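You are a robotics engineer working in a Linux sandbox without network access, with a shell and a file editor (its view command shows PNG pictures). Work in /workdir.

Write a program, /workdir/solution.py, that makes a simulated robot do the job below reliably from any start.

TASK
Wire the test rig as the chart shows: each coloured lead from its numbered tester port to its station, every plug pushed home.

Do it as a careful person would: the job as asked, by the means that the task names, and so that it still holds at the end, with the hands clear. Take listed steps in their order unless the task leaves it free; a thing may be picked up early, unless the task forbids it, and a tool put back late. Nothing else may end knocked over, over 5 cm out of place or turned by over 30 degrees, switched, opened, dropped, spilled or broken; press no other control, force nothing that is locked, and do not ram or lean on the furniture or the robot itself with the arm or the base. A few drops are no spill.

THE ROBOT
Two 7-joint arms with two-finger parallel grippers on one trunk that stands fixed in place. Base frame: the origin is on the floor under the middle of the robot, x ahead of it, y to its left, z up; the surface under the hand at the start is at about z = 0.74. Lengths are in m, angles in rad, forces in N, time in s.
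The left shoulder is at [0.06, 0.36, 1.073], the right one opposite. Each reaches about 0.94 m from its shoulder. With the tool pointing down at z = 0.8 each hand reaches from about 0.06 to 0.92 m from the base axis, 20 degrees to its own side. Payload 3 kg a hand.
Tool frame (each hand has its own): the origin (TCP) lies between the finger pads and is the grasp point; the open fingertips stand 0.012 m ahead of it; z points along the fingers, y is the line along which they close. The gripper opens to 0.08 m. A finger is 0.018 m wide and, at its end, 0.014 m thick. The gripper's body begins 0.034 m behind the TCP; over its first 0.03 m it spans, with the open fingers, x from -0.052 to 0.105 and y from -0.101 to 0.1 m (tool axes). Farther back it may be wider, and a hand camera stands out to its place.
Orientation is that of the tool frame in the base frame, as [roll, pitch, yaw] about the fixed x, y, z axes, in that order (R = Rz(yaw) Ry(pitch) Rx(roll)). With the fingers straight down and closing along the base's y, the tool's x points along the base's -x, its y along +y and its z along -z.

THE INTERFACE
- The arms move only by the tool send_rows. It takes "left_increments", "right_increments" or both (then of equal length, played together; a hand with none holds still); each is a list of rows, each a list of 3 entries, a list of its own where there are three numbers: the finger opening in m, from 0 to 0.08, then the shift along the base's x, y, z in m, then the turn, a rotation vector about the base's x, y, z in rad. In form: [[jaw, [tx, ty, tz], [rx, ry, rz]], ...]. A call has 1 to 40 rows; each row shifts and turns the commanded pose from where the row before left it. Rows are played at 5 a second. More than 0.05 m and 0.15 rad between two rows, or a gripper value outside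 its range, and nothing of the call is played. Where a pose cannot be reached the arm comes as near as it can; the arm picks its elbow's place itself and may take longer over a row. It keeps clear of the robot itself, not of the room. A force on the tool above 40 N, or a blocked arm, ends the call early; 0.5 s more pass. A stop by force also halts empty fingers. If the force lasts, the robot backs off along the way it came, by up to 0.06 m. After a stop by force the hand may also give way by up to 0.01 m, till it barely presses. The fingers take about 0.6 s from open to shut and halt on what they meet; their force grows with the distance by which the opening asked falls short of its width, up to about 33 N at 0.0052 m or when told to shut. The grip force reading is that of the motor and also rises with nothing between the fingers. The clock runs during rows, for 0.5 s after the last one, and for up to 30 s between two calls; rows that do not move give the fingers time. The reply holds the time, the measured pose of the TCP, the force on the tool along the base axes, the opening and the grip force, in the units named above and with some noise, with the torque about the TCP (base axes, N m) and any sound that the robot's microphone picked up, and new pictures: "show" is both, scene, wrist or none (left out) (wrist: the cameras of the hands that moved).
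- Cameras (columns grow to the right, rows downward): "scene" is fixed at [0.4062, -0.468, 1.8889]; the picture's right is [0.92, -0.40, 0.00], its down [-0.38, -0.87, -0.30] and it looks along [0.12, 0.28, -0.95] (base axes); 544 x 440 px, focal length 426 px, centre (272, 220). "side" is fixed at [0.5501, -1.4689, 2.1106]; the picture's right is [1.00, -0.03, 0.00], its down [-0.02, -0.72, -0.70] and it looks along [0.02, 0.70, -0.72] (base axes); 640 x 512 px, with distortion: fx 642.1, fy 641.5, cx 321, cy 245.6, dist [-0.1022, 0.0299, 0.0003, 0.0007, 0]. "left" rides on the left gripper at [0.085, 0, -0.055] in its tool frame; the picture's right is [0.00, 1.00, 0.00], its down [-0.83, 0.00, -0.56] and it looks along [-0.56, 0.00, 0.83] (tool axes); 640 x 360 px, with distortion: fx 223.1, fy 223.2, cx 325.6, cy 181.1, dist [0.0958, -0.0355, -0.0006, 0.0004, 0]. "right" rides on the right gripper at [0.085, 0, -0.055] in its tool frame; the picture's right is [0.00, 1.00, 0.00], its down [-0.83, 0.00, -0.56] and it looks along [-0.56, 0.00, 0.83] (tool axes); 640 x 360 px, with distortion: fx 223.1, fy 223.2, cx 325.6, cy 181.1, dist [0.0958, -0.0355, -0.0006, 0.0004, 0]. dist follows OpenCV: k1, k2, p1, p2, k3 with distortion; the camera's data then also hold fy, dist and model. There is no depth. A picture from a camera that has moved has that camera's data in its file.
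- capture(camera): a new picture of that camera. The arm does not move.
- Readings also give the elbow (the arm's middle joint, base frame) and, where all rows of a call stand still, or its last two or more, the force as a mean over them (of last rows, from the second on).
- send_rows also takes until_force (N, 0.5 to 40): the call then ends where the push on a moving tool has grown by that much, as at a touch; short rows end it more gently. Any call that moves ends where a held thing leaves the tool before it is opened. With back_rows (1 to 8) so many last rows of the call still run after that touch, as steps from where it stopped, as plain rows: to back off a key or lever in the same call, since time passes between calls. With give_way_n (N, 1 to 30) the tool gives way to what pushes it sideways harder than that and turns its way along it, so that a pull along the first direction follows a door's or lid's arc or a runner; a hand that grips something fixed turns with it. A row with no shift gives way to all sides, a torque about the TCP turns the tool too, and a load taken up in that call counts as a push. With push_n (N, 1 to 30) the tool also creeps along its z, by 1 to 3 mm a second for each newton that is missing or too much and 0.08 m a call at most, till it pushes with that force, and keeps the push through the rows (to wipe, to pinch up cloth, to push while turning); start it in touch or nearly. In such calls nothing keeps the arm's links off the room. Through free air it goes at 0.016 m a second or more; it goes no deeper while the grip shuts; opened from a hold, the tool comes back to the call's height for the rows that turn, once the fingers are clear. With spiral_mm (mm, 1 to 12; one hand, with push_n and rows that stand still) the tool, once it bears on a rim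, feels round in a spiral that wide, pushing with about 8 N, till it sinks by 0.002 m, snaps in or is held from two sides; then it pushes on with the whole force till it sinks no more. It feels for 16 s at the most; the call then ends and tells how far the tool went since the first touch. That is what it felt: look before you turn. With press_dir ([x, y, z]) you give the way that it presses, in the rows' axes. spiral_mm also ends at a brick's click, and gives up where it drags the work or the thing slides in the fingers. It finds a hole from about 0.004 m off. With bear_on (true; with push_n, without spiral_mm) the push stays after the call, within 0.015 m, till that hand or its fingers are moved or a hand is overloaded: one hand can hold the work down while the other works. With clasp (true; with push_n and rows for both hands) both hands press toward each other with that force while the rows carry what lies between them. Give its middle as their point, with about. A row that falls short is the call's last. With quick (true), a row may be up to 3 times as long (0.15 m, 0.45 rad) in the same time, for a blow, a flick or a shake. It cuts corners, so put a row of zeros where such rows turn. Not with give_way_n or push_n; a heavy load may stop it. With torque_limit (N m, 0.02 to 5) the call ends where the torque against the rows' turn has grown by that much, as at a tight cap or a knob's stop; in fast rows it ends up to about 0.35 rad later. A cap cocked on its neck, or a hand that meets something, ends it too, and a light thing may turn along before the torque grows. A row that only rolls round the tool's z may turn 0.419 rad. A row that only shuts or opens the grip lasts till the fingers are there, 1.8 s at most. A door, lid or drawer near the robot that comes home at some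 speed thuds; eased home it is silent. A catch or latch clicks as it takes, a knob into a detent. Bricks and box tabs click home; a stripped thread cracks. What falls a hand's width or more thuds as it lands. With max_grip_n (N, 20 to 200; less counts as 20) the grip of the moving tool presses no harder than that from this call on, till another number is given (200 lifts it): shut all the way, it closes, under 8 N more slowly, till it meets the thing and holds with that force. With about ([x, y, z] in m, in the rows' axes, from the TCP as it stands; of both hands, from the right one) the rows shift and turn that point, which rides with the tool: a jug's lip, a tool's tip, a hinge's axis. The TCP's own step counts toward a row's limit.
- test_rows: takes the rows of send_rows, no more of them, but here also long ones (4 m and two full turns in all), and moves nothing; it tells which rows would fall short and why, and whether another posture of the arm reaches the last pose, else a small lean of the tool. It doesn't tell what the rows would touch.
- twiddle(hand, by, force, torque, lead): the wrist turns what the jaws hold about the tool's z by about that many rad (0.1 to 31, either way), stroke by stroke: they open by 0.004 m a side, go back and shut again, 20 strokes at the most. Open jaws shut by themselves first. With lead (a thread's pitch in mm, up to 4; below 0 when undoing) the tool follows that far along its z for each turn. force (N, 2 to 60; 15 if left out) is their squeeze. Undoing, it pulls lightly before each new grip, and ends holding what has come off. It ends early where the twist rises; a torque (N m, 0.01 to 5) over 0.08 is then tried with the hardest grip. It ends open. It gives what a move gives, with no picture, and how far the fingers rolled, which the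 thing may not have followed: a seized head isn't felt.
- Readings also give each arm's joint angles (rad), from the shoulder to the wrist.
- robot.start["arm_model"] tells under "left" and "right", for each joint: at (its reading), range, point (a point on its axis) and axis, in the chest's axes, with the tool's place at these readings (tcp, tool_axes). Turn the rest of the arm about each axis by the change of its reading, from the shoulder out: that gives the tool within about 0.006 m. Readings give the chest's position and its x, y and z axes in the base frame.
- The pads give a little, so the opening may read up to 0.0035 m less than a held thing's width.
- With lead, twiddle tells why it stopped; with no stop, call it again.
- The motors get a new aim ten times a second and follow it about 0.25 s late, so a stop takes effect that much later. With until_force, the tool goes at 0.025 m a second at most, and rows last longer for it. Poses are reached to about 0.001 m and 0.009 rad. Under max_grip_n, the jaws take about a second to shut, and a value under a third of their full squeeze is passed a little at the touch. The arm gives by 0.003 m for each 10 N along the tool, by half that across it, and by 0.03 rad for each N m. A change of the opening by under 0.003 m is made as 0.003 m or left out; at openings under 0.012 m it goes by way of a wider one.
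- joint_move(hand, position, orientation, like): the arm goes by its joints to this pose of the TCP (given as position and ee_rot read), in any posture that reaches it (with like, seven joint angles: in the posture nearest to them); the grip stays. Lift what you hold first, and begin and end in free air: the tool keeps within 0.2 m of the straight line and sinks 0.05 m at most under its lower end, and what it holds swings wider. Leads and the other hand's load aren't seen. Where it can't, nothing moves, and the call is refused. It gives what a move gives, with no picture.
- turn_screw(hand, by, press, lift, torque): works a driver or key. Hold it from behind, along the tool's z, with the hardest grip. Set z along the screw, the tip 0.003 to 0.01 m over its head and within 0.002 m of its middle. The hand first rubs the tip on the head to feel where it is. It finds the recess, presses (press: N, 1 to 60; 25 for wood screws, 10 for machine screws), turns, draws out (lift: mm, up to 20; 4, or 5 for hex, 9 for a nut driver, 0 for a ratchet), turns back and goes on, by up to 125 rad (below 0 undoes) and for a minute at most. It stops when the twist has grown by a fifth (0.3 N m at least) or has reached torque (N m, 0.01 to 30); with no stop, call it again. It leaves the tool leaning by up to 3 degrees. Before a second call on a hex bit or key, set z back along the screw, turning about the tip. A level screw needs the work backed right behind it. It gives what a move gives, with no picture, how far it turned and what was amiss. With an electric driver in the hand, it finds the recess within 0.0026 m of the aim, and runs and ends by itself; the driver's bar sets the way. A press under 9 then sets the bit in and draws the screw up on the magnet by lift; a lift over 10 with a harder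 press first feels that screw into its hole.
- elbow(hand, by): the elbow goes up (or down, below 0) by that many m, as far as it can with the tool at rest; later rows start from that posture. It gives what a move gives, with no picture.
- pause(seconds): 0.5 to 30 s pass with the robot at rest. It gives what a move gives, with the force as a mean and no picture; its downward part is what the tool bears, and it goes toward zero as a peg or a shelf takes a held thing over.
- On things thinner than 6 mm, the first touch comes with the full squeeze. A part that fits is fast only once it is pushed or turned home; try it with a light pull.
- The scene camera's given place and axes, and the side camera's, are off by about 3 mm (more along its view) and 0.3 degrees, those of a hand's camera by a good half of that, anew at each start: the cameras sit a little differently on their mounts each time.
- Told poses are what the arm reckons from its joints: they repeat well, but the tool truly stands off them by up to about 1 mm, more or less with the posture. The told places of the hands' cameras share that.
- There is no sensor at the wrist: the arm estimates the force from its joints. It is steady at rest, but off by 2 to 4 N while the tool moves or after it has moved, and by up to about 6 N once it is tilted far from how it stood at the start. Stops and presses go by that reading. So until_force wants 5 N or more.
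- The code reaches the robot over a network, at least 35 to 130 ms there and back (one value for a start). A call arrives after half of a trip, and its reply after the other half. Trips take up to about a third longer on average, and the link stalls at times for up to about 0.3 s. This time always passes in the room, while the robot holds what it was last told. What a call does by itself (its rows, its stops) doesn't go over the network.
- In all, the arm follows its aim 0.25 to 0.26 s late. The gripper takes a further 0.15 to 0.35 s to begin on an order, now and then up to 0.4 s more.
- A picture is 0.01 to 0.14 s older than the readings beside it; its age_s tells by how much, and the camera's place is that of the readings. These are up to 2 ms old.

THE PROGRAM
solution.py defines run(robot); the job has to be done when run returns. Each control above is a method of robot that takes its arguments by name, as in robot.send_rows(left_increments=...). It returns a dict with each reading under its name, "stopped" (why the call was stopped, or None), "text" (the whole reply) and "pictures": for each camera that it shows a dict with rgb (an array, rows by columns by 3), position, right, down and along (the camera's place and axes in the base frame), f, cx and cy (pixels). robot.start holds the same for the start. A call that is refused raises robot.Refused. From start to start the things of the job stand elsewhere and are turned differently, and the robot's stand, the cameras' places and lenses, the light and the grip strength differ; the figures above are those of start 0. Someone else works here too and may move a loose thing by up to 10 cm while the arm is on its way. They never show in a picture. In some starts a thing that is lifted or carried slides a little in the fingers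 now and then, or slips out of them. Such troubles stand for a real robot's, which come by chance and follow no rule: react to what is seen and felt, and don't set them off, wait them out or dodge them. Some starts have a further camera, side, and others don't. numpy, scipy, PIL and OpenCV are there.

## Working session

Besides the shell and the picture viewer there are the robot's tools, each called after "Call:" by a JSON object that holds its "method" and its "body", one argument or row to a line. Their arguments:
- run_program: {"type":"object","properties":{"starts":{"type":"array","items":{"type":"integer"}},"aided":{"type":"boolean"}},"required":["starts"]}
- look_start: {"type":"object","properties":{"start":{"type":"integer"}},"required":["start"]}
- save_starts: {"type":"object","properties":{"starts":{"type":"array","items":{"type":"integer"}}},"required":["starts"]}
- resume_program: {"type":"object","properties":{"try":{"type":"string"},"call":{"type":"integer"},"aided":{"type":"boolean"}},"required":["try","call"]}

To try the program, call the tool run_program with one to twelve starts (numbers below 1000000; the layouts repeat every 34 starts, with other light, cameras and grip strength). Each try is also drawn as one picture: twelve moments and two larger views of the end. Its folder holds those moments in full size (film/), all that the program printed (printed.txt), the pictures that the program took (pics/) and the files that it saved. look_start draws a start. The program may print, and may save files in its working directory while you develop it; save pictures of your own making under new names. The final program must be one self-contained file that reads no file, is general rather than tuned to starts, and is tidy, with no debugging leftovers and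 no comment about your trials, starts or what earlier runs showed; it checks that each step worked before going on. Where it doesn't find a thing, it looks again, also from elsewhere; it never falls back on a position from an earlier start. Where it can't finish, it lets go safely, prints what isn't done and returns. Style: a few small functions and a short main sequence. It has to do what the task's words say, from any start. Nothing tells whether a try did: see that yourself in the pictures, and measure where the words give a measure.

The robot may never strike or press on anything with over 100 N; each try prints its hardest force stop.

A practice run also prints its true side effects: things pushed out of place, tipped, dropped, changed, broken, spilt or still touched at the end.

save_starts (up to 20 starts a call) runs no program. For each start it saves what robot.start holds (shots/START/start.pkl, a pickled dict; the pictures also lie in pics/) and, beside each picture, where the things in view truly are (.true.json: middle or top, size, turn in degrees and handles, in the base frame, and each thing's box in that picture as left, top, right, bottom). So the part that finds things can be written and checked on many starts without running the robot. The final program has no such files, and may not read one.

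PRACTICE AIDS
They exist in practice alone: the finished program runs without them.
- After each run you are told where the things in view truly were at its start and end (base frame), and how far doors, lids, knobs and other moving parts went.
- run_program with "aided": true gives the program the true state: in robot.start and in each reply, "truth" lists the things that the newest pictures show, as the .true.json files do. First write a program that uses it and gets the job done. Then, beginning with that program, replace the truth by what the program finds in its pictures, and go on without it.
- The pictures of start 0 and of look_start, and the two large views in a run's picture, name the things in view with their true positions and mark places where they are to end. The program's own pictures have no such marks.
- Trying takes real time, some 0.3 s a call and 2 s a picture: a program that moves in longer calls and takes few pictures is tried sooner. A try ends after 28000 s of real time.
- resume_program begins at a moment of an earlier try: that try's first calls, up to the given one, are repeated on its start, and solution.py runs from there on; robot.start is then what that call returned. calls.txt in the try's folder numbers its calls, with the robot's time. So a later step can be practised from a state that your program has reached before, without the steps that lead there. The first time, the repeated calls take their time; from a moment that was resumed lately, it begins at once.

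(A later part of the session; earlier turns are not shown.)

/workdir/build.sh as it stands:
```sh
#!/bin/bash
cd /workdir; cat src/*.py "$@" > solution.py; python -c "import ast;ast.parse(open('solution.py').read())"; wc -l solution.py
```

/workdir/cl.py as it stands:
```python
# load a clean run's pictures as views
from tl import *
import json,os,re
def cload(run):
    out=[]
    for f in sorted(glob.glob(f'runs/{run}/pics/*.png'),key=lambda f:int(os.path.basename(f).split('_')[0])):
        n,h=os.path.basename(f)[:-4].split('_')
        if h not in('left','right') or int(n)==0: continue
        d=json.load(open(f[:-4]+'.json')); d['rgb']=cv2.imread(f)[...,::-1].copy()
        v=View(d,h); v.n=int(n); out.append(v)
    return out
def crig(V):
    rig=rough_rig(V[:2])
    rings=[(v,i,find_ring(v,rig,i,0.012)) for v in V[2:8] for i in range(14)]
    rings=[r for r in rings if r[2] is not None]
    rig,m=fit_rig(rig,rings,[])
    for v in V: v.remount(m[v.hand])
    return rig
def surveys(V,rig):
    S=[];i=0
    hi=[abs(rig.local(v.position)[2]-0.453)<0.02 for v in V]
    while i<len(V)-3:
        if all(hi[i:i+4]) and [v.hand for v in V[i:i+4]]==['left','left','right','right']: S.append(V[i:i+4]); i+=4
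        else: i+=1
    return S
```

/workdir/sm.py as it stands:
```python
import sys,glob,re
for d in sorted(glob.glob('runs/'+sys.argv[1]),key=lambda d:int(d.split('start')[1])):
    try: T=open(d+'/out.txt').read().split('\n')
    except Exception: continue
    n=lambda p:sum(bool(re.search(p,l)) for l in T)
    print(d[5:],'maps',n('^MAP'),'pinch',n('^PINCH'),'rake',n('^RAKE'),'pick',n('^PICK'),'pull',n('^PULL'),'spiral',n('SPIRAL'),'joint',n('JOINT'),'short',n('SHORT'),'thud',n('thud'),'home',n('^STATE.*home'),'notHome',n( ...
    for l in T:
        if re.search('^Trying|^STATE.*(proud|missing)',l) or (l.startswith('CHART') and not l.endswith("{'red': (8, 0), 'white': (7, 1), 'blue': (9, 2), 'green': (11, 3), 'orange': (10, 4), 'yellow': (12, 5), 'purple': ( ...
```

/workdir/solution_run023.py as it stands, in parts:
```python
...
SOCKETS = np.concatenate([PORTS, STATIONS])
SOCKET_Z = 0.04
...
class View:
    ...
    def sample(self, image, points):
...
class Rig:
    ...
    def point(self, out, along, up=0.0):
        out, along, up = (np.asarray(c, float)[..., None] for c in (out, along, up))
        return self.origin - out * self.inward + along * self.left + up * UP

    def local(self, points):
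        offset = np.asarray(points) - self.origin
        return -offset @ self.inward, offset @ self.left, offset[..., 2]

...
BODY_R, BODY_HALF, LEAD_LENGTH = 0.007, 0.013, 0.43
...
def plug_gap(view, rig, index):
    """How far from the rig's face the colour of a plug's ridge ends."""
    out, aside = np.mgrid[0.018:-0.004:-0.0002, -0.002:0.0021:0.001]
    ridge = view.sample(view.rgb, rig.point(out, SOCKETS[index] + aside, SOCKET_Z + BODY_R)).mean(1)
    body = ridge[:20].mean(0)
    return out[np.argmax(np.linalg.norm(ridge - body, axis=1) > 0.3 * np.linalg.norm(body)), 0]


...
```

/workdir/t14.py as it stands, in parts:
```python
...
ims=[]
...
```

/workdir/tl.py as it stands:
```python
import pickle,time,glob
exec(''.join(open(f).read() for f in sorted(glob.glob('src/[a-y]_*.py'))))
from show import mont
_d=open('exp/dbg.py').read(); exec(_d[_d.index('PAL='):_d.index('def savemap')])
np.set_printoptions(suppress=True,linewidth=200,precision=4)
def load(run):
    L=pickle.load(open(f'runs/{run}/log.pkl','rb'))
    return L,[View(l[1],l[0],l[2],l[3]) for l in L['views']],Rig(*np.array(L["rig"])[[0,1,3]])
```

View /workdir/v/a.png

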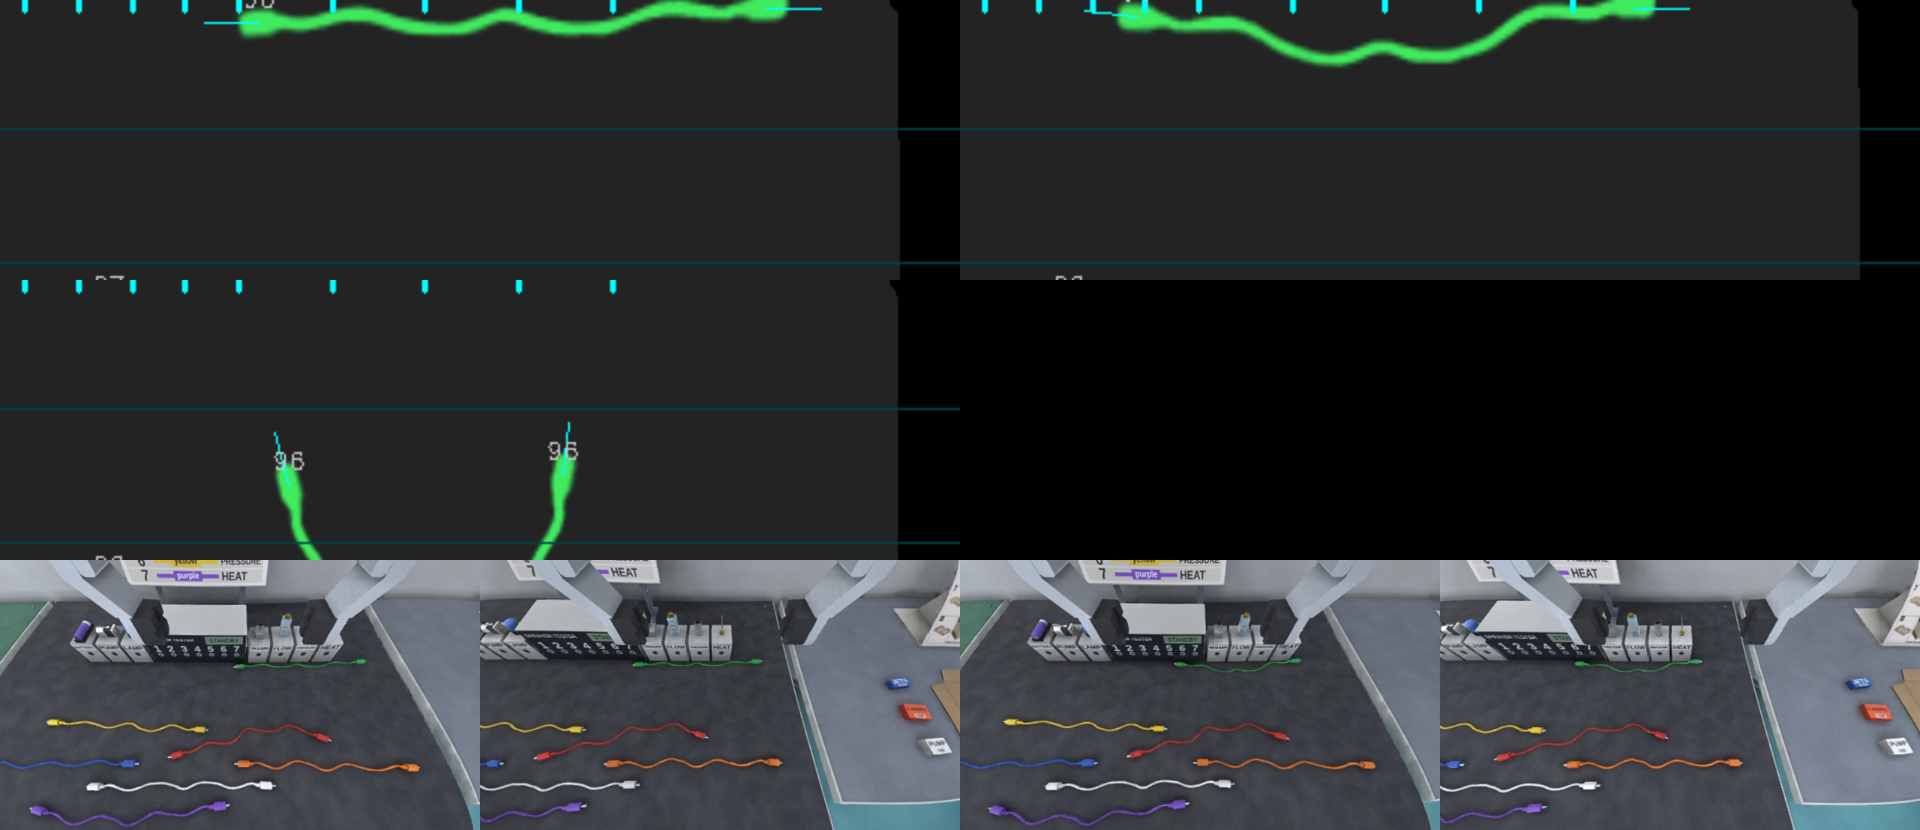

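```bash
cd /workdir; cat t14.py; cat > t21.py <<'EOF'
# close-ups of the last check picture of every socket, from a clean run's pics; sockets left to right
from cl import *
import sys
rows=[]
for run in sys.argv[1:]:
    V=cload(run); rig=crig(V); ims=[]; gaps=[]
    for i in np.argsort(-SOCKETS):
        c=[v for v in V if abs(rig.local(v.position)[1]-SOCKETS[i])<0.008 and abs(rig.local(v.position)[2]-0.224)<0.012 and abs(rig.local(v.position)[0]-0.147)<0.012]
        if not c: ims.append(np.zeros((150,110,3),np.uint8)); continue
        v=c[-1]; o,a=np.mgrid[-0.012:0.048:0.0004,0.022:-0.022:-0.0004]
        im=v.sample(v.rgb,rig.point(o,SOCKETS[i]+a,SOCKET_Z+BODY_R)).copy()[:150,:110]; g=plug_gap(v,rig,i); gaps.append(g*1e3)
        cv2.putText(im,'%.1f'%(g*1e3),(2,145),0,.4,(255,255,0)); ims.append(im)
    im=np.hstack(ims); cv2.putText(im,run[9:],(2,14),0,.5,(255,0,255),2); rows.append(im); print(run,np.round(gaps,1))
cv2.imwrite('v/a.png',np.vstack(rows)[...,::-1])
EOF
python t21.py $(cd runs; ls -d 023_* | grep -v start27)
```

```text
exec(open('tl.py').read())
import sys
ims=[]
for run in sys.argv[1:]:
    L,V,rig=load(run)
    n=len(L['states']); first=n-14-(sum(s!='home' for _,_,s in L['states'][-15:]))
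    for k,index,s in L['states'][first:]:
        v=V[k]
        o,a=np.mgrid[-0.01:0.05:0.0004,0.015:-0.015:-0.0004]
        im=v.sample(v.rgb,rig.point(o,SOCKETS[index]+a,SOCKET_Z+BODY_R)).copy()
        cv2.putText(im,s[:1]+'%.1f'%(plug_gap(v,rig,index)*1e3),(1,145),0,.4,(0,255,255)); cv2.putText(im,run[9:]+'/%d'%index,(1,10),0,.35,(0,255,255))
        cv2.line(im,(0,25),(6,25),(0,255,0),1)
        ims.append(im)
mont(ims,28,"v/a.png",0.85)
023_start24 [ 0.8  0.6  0.4 -0.  -0.2 -1.  -0.4 -0.4 -1.2 -1.  -1.8 -0.4 -0.6]
023_start25 [ 0.6  0.2  0.4  0.2 -0.4 -0.8 -0.8 -0.4 -0.8 -1.6 -0.6 -0.6 -1.4 -1.2]
023_start26 [-1.8 -2.2 -2.  -2.2 -2.2 -3.  -1.8 -1.2 -0.8 -1.8 -0.6 -1.  -0.6 -0.2]
023_start28 [-0.8 -0.2 -1.  -0.6 -0.8 -1.4 -1.6 -1.2 -0.6 -2.4 -0.8 -1.  -0.8 -0.6]
023_start29 [ 2.   1.8  1.8  1.4  1.4  0.4 -0.4 -0.2 -0.2 -1.8  0.2 -0.4 -0.  -0.2]
023_start30 [-0.2 -0.2 -0.2  1.  -0.4 -0.8 -1.8 -0.6 -0.6 -1.2 -0.4 -0.6  0.2 -0.4]
023_start31 [-0.6 -0.4 -0.  -0.4 -0.2 -0.4 -1.  -0.8 -0.6 -0.8 -0.  -0.2  0.8 -0. ]
023_start32 [-0.2  0.4  0.6  0.2 -0.2 -0.6 -0.8 -0.2 -0.6 -1.  -0.2 -0.2 -0.2  0.4]
023_start33 [ 1.8  2.   1.   2.4  1.   0.4  0.8  1.6  0.8 -0.2  1.2  0.4  1.4  0.8]
```

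View /workdir/v/a.png

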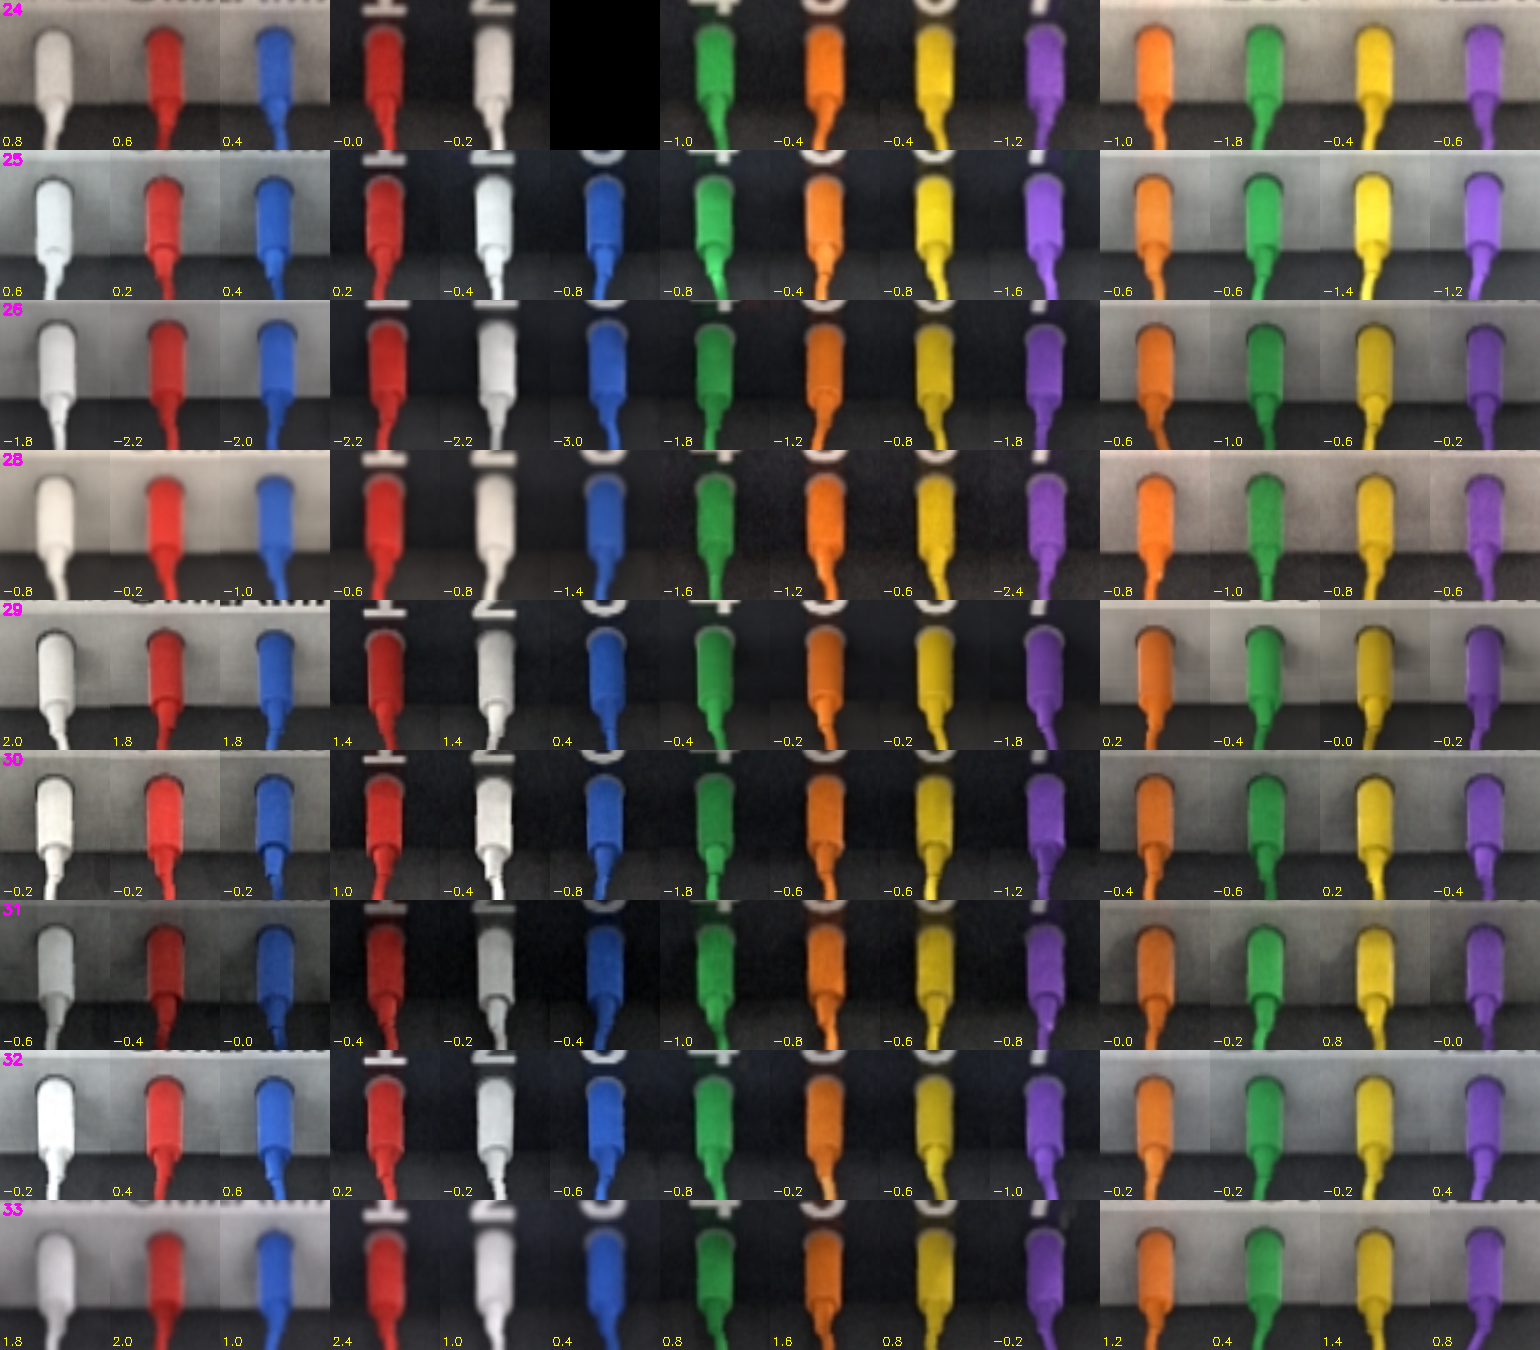

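```bash
cd /workdir; ./build.sh exp/dbg.py
```

```text
1304 solution.py
```

Call:
{"method": "run_program", "body": {
  "starts": [27,61,105,58,64,67,60,59,79,81,88,66],
  "aided": false
}}

```text
start 27: the program ran to its end; ended at 1612 s after 952 calls; force stops 0; side effects: none; picture: runs/032_start27/film.png
truly, at the start (base frame, m): red lead middle [0.477, -0.147, 0.743]; red plug middle [0.425, 0.038, 0.747], turned 21.0 degrees; red plug middle [0.528, -0.332, 0.747], turned -170.0 degrees; white lead middle [0.545, -0.271, 0.743]; white plug middle [0.535, -0.079, 0.747], turned 7.0 degrees; white plug middle [0.554, -0.462, 0.747], turned 174.0 degrees; blue lead middle [0.664, 0.259, 0.743]; blue plug middle [0.66, 0.451, 0.747], turned 8.0 degrees; blue plug middle [0.667, 0.068, 0.747], turned 169.0 degrees; green lead middle [0.705, -0.314, 0.743]; green plug middle [0.694, -0.122, 0.747], turned 7.0 degrees; green plug middle [0.715, -0.505, 0.747], turned 175.0 degrees; orange lead middle [0.602, -0.223, 0.743]; orange plug middle [0.576, -0.033, 0.747], turned 11.0 degrees; orange plug middle [0.627, -0.413, 0.747], turned -180.0 degrees; yellow lead middle [0.501, 0.18, 0.743]
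truly, at the end (base frame, m): red lead middle [0.615, 0.204, 0.756]; red plug middle [0.71, 0.13, 0.78], turned 27.0 degrees; red plug middle [0.71, 0.27, 0.78], turned 79.0 degrees; white lead middle [0.633, 0.216, 0.762]; white plug middle [0.71, 0.09, 0.78], turned 86.0 degrees; white plug middle [0.71, 0.34, 0.78], turned -135.0 degrees; blue lead middle [0.615, 0.13, 0.757]; blue plug middle [0.71, 0.05, 0.78], turned 88.0 degrees; blue plug middle [0.71, 0.2, 0.78], turned -103.0 degrees; green lead middle [0.634, -0.12, 0.763]; green plug middle [0.71, 0.01, 0.78], turned -91.0 degrees; green plug middle [0.71, -0.25, 0.78], turned 27.0 degrees; orange lead middle [0.616, -0.109, 0.755]; orange plug middle [0.71, -0.03, 0.78], turned -91.0 degrees; orange plug middle [0.71, -0.18, 0.78], turned 61.0 degrees; yellow lead middle [0.633, -0.196, 0.757]
All leads are wired as the chart shows.

start 61: the program ran to its end; ended at 1791 s after 1021 calls; force stops 0; side effects: none; picture: runs/032_start61/film.png
truly, at the start (base frame, m): red lead middle [0.477, -0.147, 0.743]; red plug middle [0.425, 0.038, 0.747], turned 21.0 degrees; red plug middle [0.528, -0.332, 0.747], turned -170.0 degrees; white lead middle [0.545, -0.271, 0.743]; white plug middle [0.535, -0.079, 0.747], turned 7.0 degrees; white plug middle [0.554, -0.462, 0.747], turned 174.0 degrees; blue lead middle [0.664, 0.259, 0.743]; blue plug middle [0.66, 0.451, 0.747], turned 8.0 degrees; blue plug middle [0.667, 0.068, 0.747], turned 169.0 degrees; green lead middle [0.705, -0.314, 0.743]; green plug middle [0.694, -0.122, 0.747], turned 7.0 degrees; green plug middle [0.715, -0.505, 0.747], turned 175.0 degrees; orange lead middle [0.602, -0.223, 0.743]; orange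 plug middle [0.576, -0.033, 0.747], turned 11.0 degrees; orange plug middle [0.627, -0.413, 0.747], turned -180.0 degrees; yellow lead middle [0.501, 0.18, 0.743]
truly, at the end (base frame, m): red lead middle [0.615, 0.203, 0.757]; red plug middle [0.71, 0.13, 0.78], turned 118.0 degrees; red plug middle [0.71, 0.27, 0.78], turned -94.0 degrees; white lead middle [0.633, 0.216, 0.761]; white plug middle [0.71, 0.09, 0.78], turned 91.0 degrees; white plug middle [0.71, 0.34, 0.78], turned 126.0 degrees; blue lead middle [0.615, 0.129, 0.758]; blue plug middle [0.71, 0.049, 0.78], turned 90.0 degrees; blue plug middle [0.71, 0.2, 0.781], turned 18.0 degrees; green lead middle [0.636, -0.12, 0.759]; green plug middle [0.71, 0.01, 0.78], turned -98.0 degrees; green plug middle [0.71, -0.25, 0.78], turned -7.0 degrees; orange lead middle [0.616, -0.115, 0.758]; orange plug middle [0.71, -0.18, 0.78], turned 110.0 degrees; orange plug middle [0.71, -0.03, 0.78], turned 88.0 degrees; yellow lead middle [0.633, -0.196, 0.757]
All leads are wired as the chart shows.

start 105: the program ran to its end; ended at 1826 s after 1054 calls; force stops 0; side effects: none; picture: runs/032_start105/film.png
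truly, at the start (base frame, m): red lead middle [0.438, -0.212, 0.743]; red plug middle [0.448, -0.02, 0.747], turned 2.0 degrees; red plug middle [0.426, -0.403, 0.747], turned 171.0 degrees; white lead middle [0.54, -0.259, 0.743]; white plug middle [0.564, -0.069, 0.747], turned -3.0 degrees; white plug middle [0.515, -0.45, 0.747], turned 164.0 degrees; blue lead middle [0.69, 0.215, 0.743]; blue plug middle [0.682, 0.406, 0.747], turned 8.0 degrees; blue plug middle [0.696, 0.023, 0.747], turned 175.0 degrees; green lead middle [0.706, -0.336, 0.743]; green plug middle [0.683, -0.146, 0.747], turned 11.0 degrees; green plug middle [0.728, -0.527, 0.747], turned 178.0 degrees; orange lead middle [0.6, -0.153, 0.743]; orange plug middle [0.569, 0.036, 0.747], turned 13.0 degrees; orange plug middle [0.63, -0.343, 0.747], turned -178.0 degrees; yellow lead middle [0.477, 0.274, 0.743]
truly, at the end (base frame, m): red lead middle [0.615, 0.198, 0.755]; red plug middle [0.71, 0.27, 0.78], turned 133.0 degrees; red plug middle [0.71, 0.13, 0.78], turned 106.0 degrees; white lead middle [0.63, 0.216, 0.76]; white plug middle [0.71, 0.34, 0.78], turned 71.0 degrees; white plug middle [0.709, 0.09, 0.779], turned -99.0 degrees; blue lead middle [0.615, 0.126, 0.758]; blue plug middle [0.71, 0.05, 0.78], turned 91.0 degrees; blue plug middle [0.71, 0.2, 0.78], turned -88.0 degrees; green lead middle [0.638, -0.123, 0.759]; green plug middle [0.709, -0.25, 0.781], turned 158.0 degrees; green plug middle [0.71, 0.01, 0.781], turned 86.0 degrees; orange lead middle [0.615, -0.111, 0.759]; orange plug middle [0.71, -0.18, 0.78], turned -116.0 degrees; orange plug middle [0.71, -0.03, 0.78], turned 89.0 degrees; yellow lead middle [0.632, -0.196, 0.76]
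All leads are wired as the chart shows.

start 58: the program ran to its end; ended at 3148 s after 1736 calls; force stops 0; side effects: none; picture: runs/032_start58/film.png
truly, at the start (base frame, m): red lead middle [0.496, -0.354, 0.743]; red plug middle [0.468, -0.164, 0.747], turned 14.0 degrees; red plug middle [0.523, -0.544, 0.747], turned -178.0 degrees; white lead middle [0.642, -0.5, 0.743]; white plug middle [0.636, -0.308, 0.747], turned 5.0 degrees; white plug middle [0.646, -0.692, 0.747], turned 173.0 degrees; blue lead middle [0.632, 0.068, 0.743]; blue plug middle [0.632, 0.26, 0.747], turned 7.0 degrees; blue plug middle [0.63, -0.124, 0.747], turned 168.0 degrees; green lead middle [0.749, -0.435, 0.749]; green plug middle [0.732, -0.25, 0.747], turned 177.0 degrees; green plug middle [0.736, -0.621, 0.747], turned -15.0 degrees; orange lead middle [0.755, -0.5, 0.748]; orange plug middle [0.76, -0.311, 0.747], turned -175.0 degrees; orange plug middle [0.735, -0.688, 0.747], turned -6.0 degrees; yellow lead middle [0.607, 0.141, 0.743]
truly, at the end (base frame, m): red lead middle [0.666, 0.001, 0.756]; red plug middle [0.76, 0.07, 0.78], turned -163.0 degrees; red plug middle [0.76, -0.07, 0.78], turned -83.0 degrees; white lead middle [0.693, 0.026, 0.763]; white plug middle [0.759, -0.111, 0.78], turned 89.0 degrees; white plug middle [0.76, 0.14, 0.78], turned 91.0 degrees; blue lead middle [0.665, -0.072, 0.759]; blue plug middle [0.759, -0.15, 0.781], turned 99.0 degrees; blue plug middle [0.759, 0.0, 0.781], turned -45.0 degrees; green lead middle [0.706, -0.315, 0.764]; green plug middle [0.76, -0.19, 0.78], turned 90.0 degrees; green plug middle [0.76, -0.45, 0.78], turned -13.0 degrees; orange lead middle [0.672, -0.288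, 0.759]; orange plug middle [0.759, -0.38, 0.781], turned 89.0 degrees; orange plug middle [0.76, -0.23, 0.78], turned 105.0 degrees; yellow lead middle [0.684, -0.395, 0.757]
All leads are wired as the chart shows.

start 64: the program ran to its end; ended at 1649 s after 957 calls; force stops 0; side effects: none; picture: runs/032_start64/film.png
truly, at the start (base frame, m): red lead middle [0.466, -0.237, 0.743]; red plug middle [0.421, -0.05, 0.747], turned 19.0 degrees; red plug middle [0.51, -0.423, 0.747], turned -173.0 degrees; white lead middle [0.537, -0.297, 0.743]; white plug middle [0.544, -0.105, 0.747], turned 2.0 degrees; white plug middle [0.529, -0.489, 0.747], turned 169.0 degrees; blue lead middle [0.48, 0.163, 0.743]; blue plug middle [0.467, 0.354, 0.747], turned 11.0 degrees; blue plug middle [0.492, -0.029, 0.747], turned 172.0 degrees; green lead middle [0.614, -0.325, 0.743]; green plug middle [0.612, -0.133, 0.747], turned 4.0 degrees; green plug middle [0.614, -0.516, 0.747], turned 172.0 degrees; orange lead middle [0.699, -0.32, 0.743]; orange plug middle [0.69, -0.128, 0.747], turned 6.0 degrees; orange plug middle [0.706, -0.511, 0.747], turned 175.0 degrees; yellow lead middle [0.556, 0.23, 0.743]
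truly, at the end (base frame, m): red lead middle [0.614, 0.154, 0.758]; red plug middle [0.71, 0.08, 0.78], turned 91.0 degrees; red plug middle [0.71, 0.22, 0.78], turned -86.0 degrees; white lead middle [0.632, 0.166, 0.756]; white plug middle [0.71, 0.29, 0.779], turned -2.0 degrees; white plug middle [0.71, 0.04, 0.78], turned -113.0 degrees; blue lead middle [0.615, 0.079, 0.759]; blue plug middle [0.71, 0.0, 0.78], turned 89.0 degrees; blue plug middle [0.71, 0.15, 0.78], turned -42.0 degrees; green lead middle [0.634, -0.172, 0.763]; green plug middle [0.71, -0.04, 0.78], turned -92.0 degrees; green plug middle [0.71, -0.3, 0.78], turned 135.0 degrees; orange lead middle [0.615, -0.157, 0.756]; orange plug middle [0.71, -0.08, 0.78], turned -90.0 degrees; orange plug middle [0.71, -0.23, 0.78], turned -69.0 degrees; yellow lead middle [0.633, -0.247, 0.757]
All leads are wired as the chart shows.

start 67: the program ran to its end; ended at 2047 s after 1181 calls; force stops 0; side effects: none; picture: runs/032_start67/film.png
truly, at the start (base frame, m): red lead middle [0.46, -0.183, 0.743]; red plug middle [0.506, 0.003, 0.747], turned -8.0 degrees; red plug middle [0.413, -0.369, 0.747], turned 160.0 degrees; white lead middle [0.683, -0.357, 0.743]; white plug middle [0.73, -0.173, 0.747], turned 173.0 degrees; white plug middle [0.66, -0.544, 0.747], turned -175.0 degrees; blue lead middle [0.697, 0.291, 0.743]; blue plug middle [0.673, 0.481, 0.747], turned 12.0 degrees; blue plug middle [0.718, 0.1, 0.747], turned 13.0 degrees; green lead middle [0.61, -0.25, 0.743]; green plug middle [0.586, -0.06, 0.747], turned 11.0 degrees; green plug middle [0.632, -0.441, 0.747], turned -179.0 degrees; orange lead middle [0.687, -0.263, 0.744]; orange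 plug middle [0.69, -0.073, 0.747], turned -166.0 degrees; orange plug middle [0.696, -0.453, 0.747], turned -9.0 degrees; yellow lead middle [0.573, 0.21, 0.743]
truly, at the end (base frame, m): red lead middle [0.665, 0.149, 0.756]; red plug middle [0.76, 0.22, 0.78], turned 77.0 degrees; red plug middle [0.76, 0.08, 0.78], turned 89.0 degrees; white lead middle [0.681, 0.165, 0.762]; white plug middle [0.76, 0.29, 0.78], turned 66.0 degrees; white plug middle [0.76, 0.04, 0.78], turned -91.0 degrees; blue lead middle [0.665, 0.071, 0.76]; blue plug middle [0.76, 0.15, 0.78], turned 54.0 degrees; blue plug middle [0.76, 0.0, 0.78], turned 81.0 degrees; green lead middle [0.689, -0.172, 0.757]; green plug middle [0.76, -0.3, 0.78], turned -4.0 degrees; green plug middle [0.76, -0.04, 0.78], turned 90.0 degrees; orange lead middle [0.665, -0.148, 0.764]; orange plug middle [0.758, -0.08, 0.78], turned -89.0 degrees; orange plug middle [0.76, -0.23, 0.78], turned 91.0 degrees; yellow lead middle [0.683, -0.246, 0.757]
All leads are wired as the chart shows.

start 60: the program ran to its end; ended at 1740 s after 1007 calls; force stops 0; side effects: none; picture: runs/032_start60/film.png
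truly, at the start (base frame, m): red lead middle [0.411, -0.153, 0.743]; red plug middle [0.407, 0.039, 0.747], turned 145.0 degrees; red plug middle [0.413, -0.345, 0.747], turned 176.0 degrees; white lead middle [0.659, -0.389, 0.743]; white plug middle [0.667, -0.197, 0.747], turned 11.0 degrees; white plug middle [0.665, -0.581, 0.747], turned 169.0 degrees; blue lead middle [0.627, 0.282, 0.743]; blue plug middle [0.682, 0.465, 0.747], turned -10.0 degrees; blue plug middle [0.57, 0.099, 0.747], turned 151.0 degrees; green lead middle [0.6, -0.285, 0.743]; green plug middle [0.596, -0.093, 0.747], turned 5.0 degrees; green plug middle [0.603, -0.477, 0.747], turned 175.0 degrees; orange lead middle [0.642, -0.26, 0.743]; orange plug middle [0.673, -0.069, 0.747], turned 2.0 degrees; orange plug middle [0.661, -0.452, 0.747], turned -28.0 degrees; yellow lead middle [0.425, 0.088, 0.743]
truly, at the end (base frame, m): red lead middle [0.615, 0.155, 0.756]; red plug middle [0.71, 0.08, 0.78], turned 86.0 degrees; red plug middle [0.71, 0.22, 0.78], turned 28.0 degrees; white lead middle [0.631, 0.164, 0.761]; white plug middle [0.71, 0.29, 0.78], turned 85.0 degrees; white plug middle [0.709, 0.04, 0.779], turned -160.0 degrees; blue lead middle [0.616, 0.081, 0.758]; blue plug middle [0.71, 0.0, 0.78], turned 90.0 degrees; blue plug middle [0.71, 0.15, 0.78], turned -63.0 degrees; green lead middle [0.637, -0.173, 0.757]; green plug middle [0.71, -0.04, 0.78], turned -94.0 degrees; green plug middle [0.71, -0.3, 0.78], turned -24.0 degrees; orange lead middle [0.611, -0.147, 0.76]; orange plug middle [0.71, -0.08, 0.781], turned -68.0 degrees; orange plug middle [0.71, -0.23, 0.78], turned -91.0 degrees; yellow lead middle [0.634, -0.247, 0.758]
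All leads are wired as the chart shows.

start 59: the program ran to its end; ended at 1684 s after 971 calls; force stops 0; side effects: none; picture: runs/032_start59/film.png
truly, at the start (base frame, m): red lead middle [0.424, -0.184, 0.743]; red plug middle [0.453, 0.005, 0.747], turned -3.0 degrees; red plug middle [0.394, -0.374, 0.747], turned 165.0 degrees; white lead middle [0.48, -0.261, 0.743]; white plug middle [0.528, -0.075, 0.747], turned -11.0 degrees; white plug middle [0.431, -0.446, 0.747], turned 157.0 degrees; blue lead middle [0.63, 0.269, 0.743]; blue plug middle [0.585, 0.454, 0.747], turned 24.0 degrees; blue plug middle [0.705, 0.095, 0.747], turned -162.0 degrees; green lead middle [0.684, -0.367, 0.743]; green plug middle [0.674, -0.176, 0.747], turned 7.0 degrees; green plug middle [0.692, -0.559, 0.747], turned 174.0 degrees; orange lead middle [0.606, -0.246, 0.743]; orange plug middle [0.581, -0.056, 0.747], turned 11.0 degrees; orange plug middle [0.63, -0.437, 0.747], turned -180.0 degrees; yellow lead middle [0.464, 0.092, 0.743]
truly, at the end (base frame, m): red lead middle [0.614, 0.152, 0.759]; red plug middle [0.71, 0.08, 0.78], turned 39.0 degrees; red plug middle [0.71, 0.22, 0.781], turned -61.0 degrees; white lead middle [0.632, 0.166, 0.757]; white plug middle [0.709, 0.29, 0.779], turned 9.0 degrees; white plug middle [0.71, 0.04, 0.78], turned -92.0 degrees; blue lead middle [0.615, 0.08, 0.758]; blue plug middle [0.71, 0.0, 0.78], turned 90.0 degrees; blue plug middle [0.71, 0.15, 0.78], turned -67.0 degrees; green lead middle [0.637, -0.173, 0.759]; green plug middle [0.71, -0.3, 0.78], turned -89.0 degrees; green plug middle [0.71, -0.04, 0.78], turned 88.0 degrees; orange lead middle [0.615, -0.159, 0.757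]; orange plug middle [0.71, -0.08, 0.78], turned -96.0 degrees; orange plug middle [0.71, -0.23, 0.78], turned -74.0 degrees; yellow lead middle [0.635, -0.249, 0.758]
All leads are wired as the chart shows.

start 79: the program ran to its end; ended at 1591 s after 914 calls; force stops 0; side effects: none; picture: runs/032_start79/film.png
truly, at the start (base frame, m): red lead middle [0.411, -0.268, 0.743]; red plug middle [0.434, -0.078, 0.747], turned -4.0 degrees; red plug middle [0.386, -0.458, 0.747], turned 168.0 degrees; white lead middle [0.619, -0.471, 0.743]; white plug middle [0.567, -0.288, 0.747], turned -69.0 degrees; white plug middle [0.664, -0.657, 0.747], turned -148.0 degrees; blue lead middle [0.576, 0.108, 0.743]; blue plug middle [0.583, 0.299, 0.747], turned 5.0 degrees; blue plug middle [0.568, -0.084, 0.747], turned 166.0 degrees; green lead middle [0.646, -0.405, 0.744]; green plug middle [0.681, -0.217, 0.747], turned -26.0 degrees; green plug middle [0.598, -0.589, 0.747], turned -116.0 degrees; orange lead middle [0.578, -0.374, 0.743]; orange plug middle [0.623, -0.188, 0.747], turned 156.0 degrees; orange plug middle [0.532, -0.56, 0.747], turned 30.0 degrees; yellow lead middle [0.435, 0.005, 0.743]
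truly, at the end (base frame, m): red lead middle [0.614, 0.048, 0.757]; red plug middle [0.71, 0.12, 0.78], turned -96.0 degrees; red plug middle [0.71, -0.02, 0.78], turned -84.0 degrees; white lead middle [0.63, 0.067, 0.764]; white plug middle [0.71, 0.19, 0.78], turned -87.0 degrees; white plug middle [0.71, -0.06, 0.78], turned -90.0 degrees; blue lead middle [0.615, -0.02, 0.758]; blue plug middle [0.71, -0.1, 0.78], turned 91.0 degrees; blue plug middle [0.71, 0.05, 0.78], turned -23.0 degrees; green lead middle [0.633, -0.273, 0.766]; green plug middle [0.71, -0.141, 0.78], turned -113.0 degrees; green plug middle [0.71, -0.4, 0.78], turned -46.0 degrees; orange lead middle [0.615, -0.261, 0.76]; orange plug middle [0.71, -0.33, 0.78], turned -159.0 degrees; orange plug middle [0.709, -0.18, 0.781], turned 85.0 degrees; yellow lead middle [0.634, -0.349, 0.758]
All leads are wired as the chart shows.

start 81: the program ran to its end; ended at 1922 s after 1085 calls; force stops 0; side effects: none; picture: runs/032_start81/film.png
truly, at the start (base frame, m): red lead middle [0.489, -0.214, 0.743]; red plug middle [0.453, -0.026, 0.747], turned 16.0 degrees; red plug middle [0.524, -0.403, 0.747], turned -175.0 degrees; white lead middle [0.552, -0.323, 0.743]; white plug middle [0.499, -0.139, 0.747], turned 20.0 degrees; white plug middle [0.603, -0.508, 0.747], turned -173.0 degrees; blue lead middle [0.671, 0.179, 0.743]; blue plug middle [0.721, 0.364, 0.747], turned -8.0 degrees; blue plug middle [0.62, -0.006, 0.747], turned 153.0 degrees; green lead middle [0.754, -0.415, 0.743]; green plug middle [0.736, -0.224, 0.747], turned -177.0 degrees; green plug middle [0.77, -0.606, 0.747], turned 179.0 degrees; orange lead middle [0.721, -0.318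, 0.743]; orange plug middle [0.744, -0.128, 0.747], turned -2.0 degrees; orange plug middle [0.72, -0.51, 0.747], turned 166.0 degrees; yellow lead middle [0.559, 0.077, 0.743]
truly, at the end (base frame, m): red lead middle [0.665, 0.105, 0.758]; red plug middle [0.76, 0.03, 0.781], turned 95.0 degrees; red plug middle [0.76, 0.17, 0.78], turned -25.0 degrees; white lead middle [0.683, 0.115, 0.758]; white plug middle [0.76, 0.24, 0.78], turned -29.0 degrees; white plug middle [0.76, -0.01, 0.78], turned -91.0 degrees; blue lead middle [0.666, 0.029, 0.758]; blue plug middle [0.76, -0.05, 0.781], turned 95.0 degrees; blue plug middle [0.76, 0.1, 0.78], turned -47.0 degrees; green lead middle [0.684, -0.22, 0.762]; green plug middle [0.76, -0.09, 0.779], turned -63.0 degrees; green plug middle [0.76, -0.35, 0.779], turned -140.0 degrees; orange lead middle [0.664, -0.201, 0.756]; orange plug middle [0.76, -0.28, 0.78], turned -8.0 degrees; orange plug middle [0.76, -0.13, 0.78], turned 118.0 degrees; yellow lead middle [0.683, -0.297, 0.756]
All leads are wired as the chart shows.

start 88: the program ran to its end; ended at 2265 s after 1223 calls; force stops 0; side effects: none; picture: runs/032_start88/film.png
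truly, at the start (base frame, m): red lead middle [0.451, -0.372, 0.743]; red plug middle [0.387, -0.191, 0.747], turned 25.0 degrees; red plug middle [0.514, -0.553, 0.747], turned -167.0 degrees; white lead middle [0.524, -0.372, 0.743]; white plug middle [0.491, -0.183, 0.747], turned 14.0 degrees; white plug middle [0.557, -0.561, 0.747], turned -178.0 degrees; blue lead middle [0.695, 0.112, 0.743]; blue plug middle [0.697, 0.304, 0.747], turned 6.0 degrees; blue plug middle [0.69, -0.079, 0.747], turned 167.0 degrees; green lead middle [0.677, -0.447, 0.743]; green plug middle [0.678, -0.255, 0.747], turned 4.0 degrees; green plug middle [0.676, -0.638, 0.747], turned 171.0 degrees; orange lead middle [0.65, -0.332, 0.743]; orange plug middle [0.655, -0.14, 0.747], turned 2.0 degrees; orange plug middle [0.644, -0.524, 0.747], turned 171.0 degrees; yellow lead middle [0.502, 0.083, 0.743]
truly, at the end (base frame, m): red lead middle [0.615, 0.051, 0.757]; red plug middle [0.71, 0.12, 0.78], turned 124.0 degrees; red plug middle [0.71, -0.02, 0.781], turned -68.0 degrees; white lead middle [0.632, 0.066, 0.758]; white plug middle [0.71, 0.19, 0.78], turned 67.0 degrees; white plug middle [0.71, -0.06, 0.779], turned 156.0 degrees; blue lead middle [0.616, -0.019, 0.758]; blue plug middle [0.71, -0.1, 0.78], turned 90.0 degrees; blue plug middle [0.71, 0.05, 0.78], turned -87.0 degrees; green lead middle [0.637, -0.276, 0.765]; green plug middle [0.71, -0.4, 0.78], turned 120.0 degrees; green plug middle [0.71, -0.14, 0.78], turned 89.0 degrees; orange lead middle [0.616, -0.258, 0.756]; orange plug middle [0.71, -0.33, 0.78], turned -102.0 degrees; orange plug middle [0.71, -0.18, 0.78], turned 95.0 degrees; yellow lead middle [0.633, -0.34, 0.762]
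All leads are wired as the chart shows.

start 66: the program ran to its end; ended at 1635 s after 934 calls; force stops 1, the hardest at 40 N; side effects: none; picture: runs/032_start66/film.png
truly, at the start (base frame, m): red lead middle [0.517, -0.214, 0.743]; red plug middle [0.536, -0.024, 0.747], turned 0.0 degrees; red plug middle [0.497, -0.405, 0.747], turned 168.0 degrees; white lead middle [0.563, -0.191, 0.743]; white plug middle [0.591, -0.002, 0.747], turned -5.0 degrees; white plug middle [0.534, -0.381, 0.747], turned 163.0 degrees; blue lead middle [0.608, 0.299, 0.743]; blue plug middle [0.607, 0.491, 0.747], turned 7.0 degrees; blue plug middle [0.609, 0.108, 0.747], turned 168.0 degrees; green lead middle [0.714, -0.292, 0.743]; green plug middle [0.651, -0.111, 0.747], turned 23.0 degrees; green plug middle [0.775, -0.474, 0.747], turned -170.0 degrees; orange lead middle [0.607, -0.207, 0.743]; orange plug middle [0.627, -0.017, 0.747], turned -3.0 degrees; orange plug middle [0.585, -0.398, 0.747], turned 166.0 degrees; yellow lead middle [0.663, 0.182, 0.743]
truly, at the end (base frame, m): red lead middle [0.664, 0.199, 0.757]; red plug middle [0.76, 0.27, 0.78], turned 156.0 degrees; red plug middle [0.76, 0.13, 0.78], turned -86.0 degrees; white lead middle [0.683, 0.216, 0.757]; white plug middle [0.76, 0.34, 0.78], turned -36.0 degrees; white plug middle [0.76, 0.09, 0.78], turned -92.0 degrees; blue lead middle [0.666, 0.13, 0.758]; blue plug middle [0.76, 0.049, 0.78], turned 90.0 degrees; blue plug middle [0.76, 0.2, 0.78], turned -6.0 degrees; green lead middle [0.684, -0.122, 0.764]; green plug middle [0.758, 0.01, 0.781], turned -94.0 degrees; green plug middle [0.76, -0.25, 0.78], turned 57.0 degrees; orange lead middle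 [0.666, -0.11, 0.757]; orange plug middle [0.76, -0.18, 0.78], turned -97.0 degrees; orange plug middle [0.76, -0.03, 0.78], turned 85.0 degrees; yellow lead middle [0.682, -0.197, 0.758]
All leads are wired as the chart shows.
```

```bash
cd /workdir; python sm.py '032_*' | tail -60; grep -E '^   !!' runs/032*/out.txt | grep -v " pop$" | head -40
```

```text
032_start27 maps 20 pinch 5 rake 1 pick 14 pull 0 spiral 0 joint 2 short 1 thud 0 home 14 notHome 0 | All leads are wired as the chart shows. real 1362
032_start58 maps 39 pinch 13 rake 1 pick 20 pull 5 spiral 0 joint 5 short 3 thud 1 home 19 notHome 0 | All leads are wired as the chart shows. real 2797
      Trying anew: the plug has slipped at the socket
032_start59 maps 21 pinch 6 rake 1 pick 14 pull 0 spiral 0 joint 2 short 0 thud 0 home 14 notHome 0 | All leads are wired as the chart shows. real 1415
032_start60 maps 23 pinch 6 rake 1 pick 16 pull 0 spiral 0 joint 1 short 1 thud 0 home 14 notHome 0 | All leads are wired as the chart shows. real 1484
      Trying anew: the plug is not where it was seen
      Trying anew: the plug is not where it was seen
032_start61 maps 22 pinch 5 rake 1 pick 15 pull 1 spiral 0 joint 2 short 1 thud 0 home 15 notHome 0 | All leads are wired as the chart shows. real 1477
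032_start64 maps 20 pinch 5 rake 1 pick 14 pull 0 spiral 0 joint 2 short 0 thud 0 home 14 notHome 0 | All leads are wired as the chart shows. real 1360
032_start66 maps 19 pinch 5 rake 0 pick 14 pull 0 spiral 0 joint 0 short 0 thud 0 home 14 notHome 1 | All leads are wired as the chart shows. real 1357
      STATE 2 proud
032_start67 maps 21 pinch 5 rake 1 pick 15 pull 0 spiral 0 joint 1 short 0 thud 0 home 14 notHome 0 | All leads are wired as the chart shows. real 1705
032_start79 maps 19 pinch 5 rake 0 pick 14 pull 0 spiral 0 joint 2 short 0 thud 0 home 14 notHome 0 | All leads are wired as the chart shows. real 1336
032_start81 maps 24 pinch 5 rake 3 pick 15 pull 1 spiral 0 joint 3 short 1 thud 0 home 15 notHome 0 | All leads are wired as the chart shows. real 1588
032_start88 maps 28 pinch 8 rake 2 pick 16 pull 2 spiral 0 joint 4 short 1 thud 0 home 16 notHome 0 | All leads are wired as the chart shows. real 1870
032_start105 maps 22 pinch 6 rake 2 pick 14 pull 0 spiral 0 joint 2 short 0 thud 0 home 14 notHome 0 | All leads are wired as the chart shows. real 1560
runs/032_start58/out.txt:   !! 582.0 stopped in row 7 (left hand): the force on the tool changed by as much as was asked; the commanded pose now li None
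runs/032_start58/out.txt:   !! 1524.1  thud
runs/032_start61/out.txt:   !! 355.8 stopped in row 13 (right hand): the force on the tool changed by as much as was asked; the commanded pose now  None
runs/032_start66/out.txt:   !! 1480.1 stopped in row 2 (right hand): the force on the tool passed its limit at 40 N (the readings are from after the snap
runs/032_start81/out.txt:   !! 456.8 stopped in row 9 (left hand): the force on the tool changed by as much as was asked; the commanded pose now li None
```

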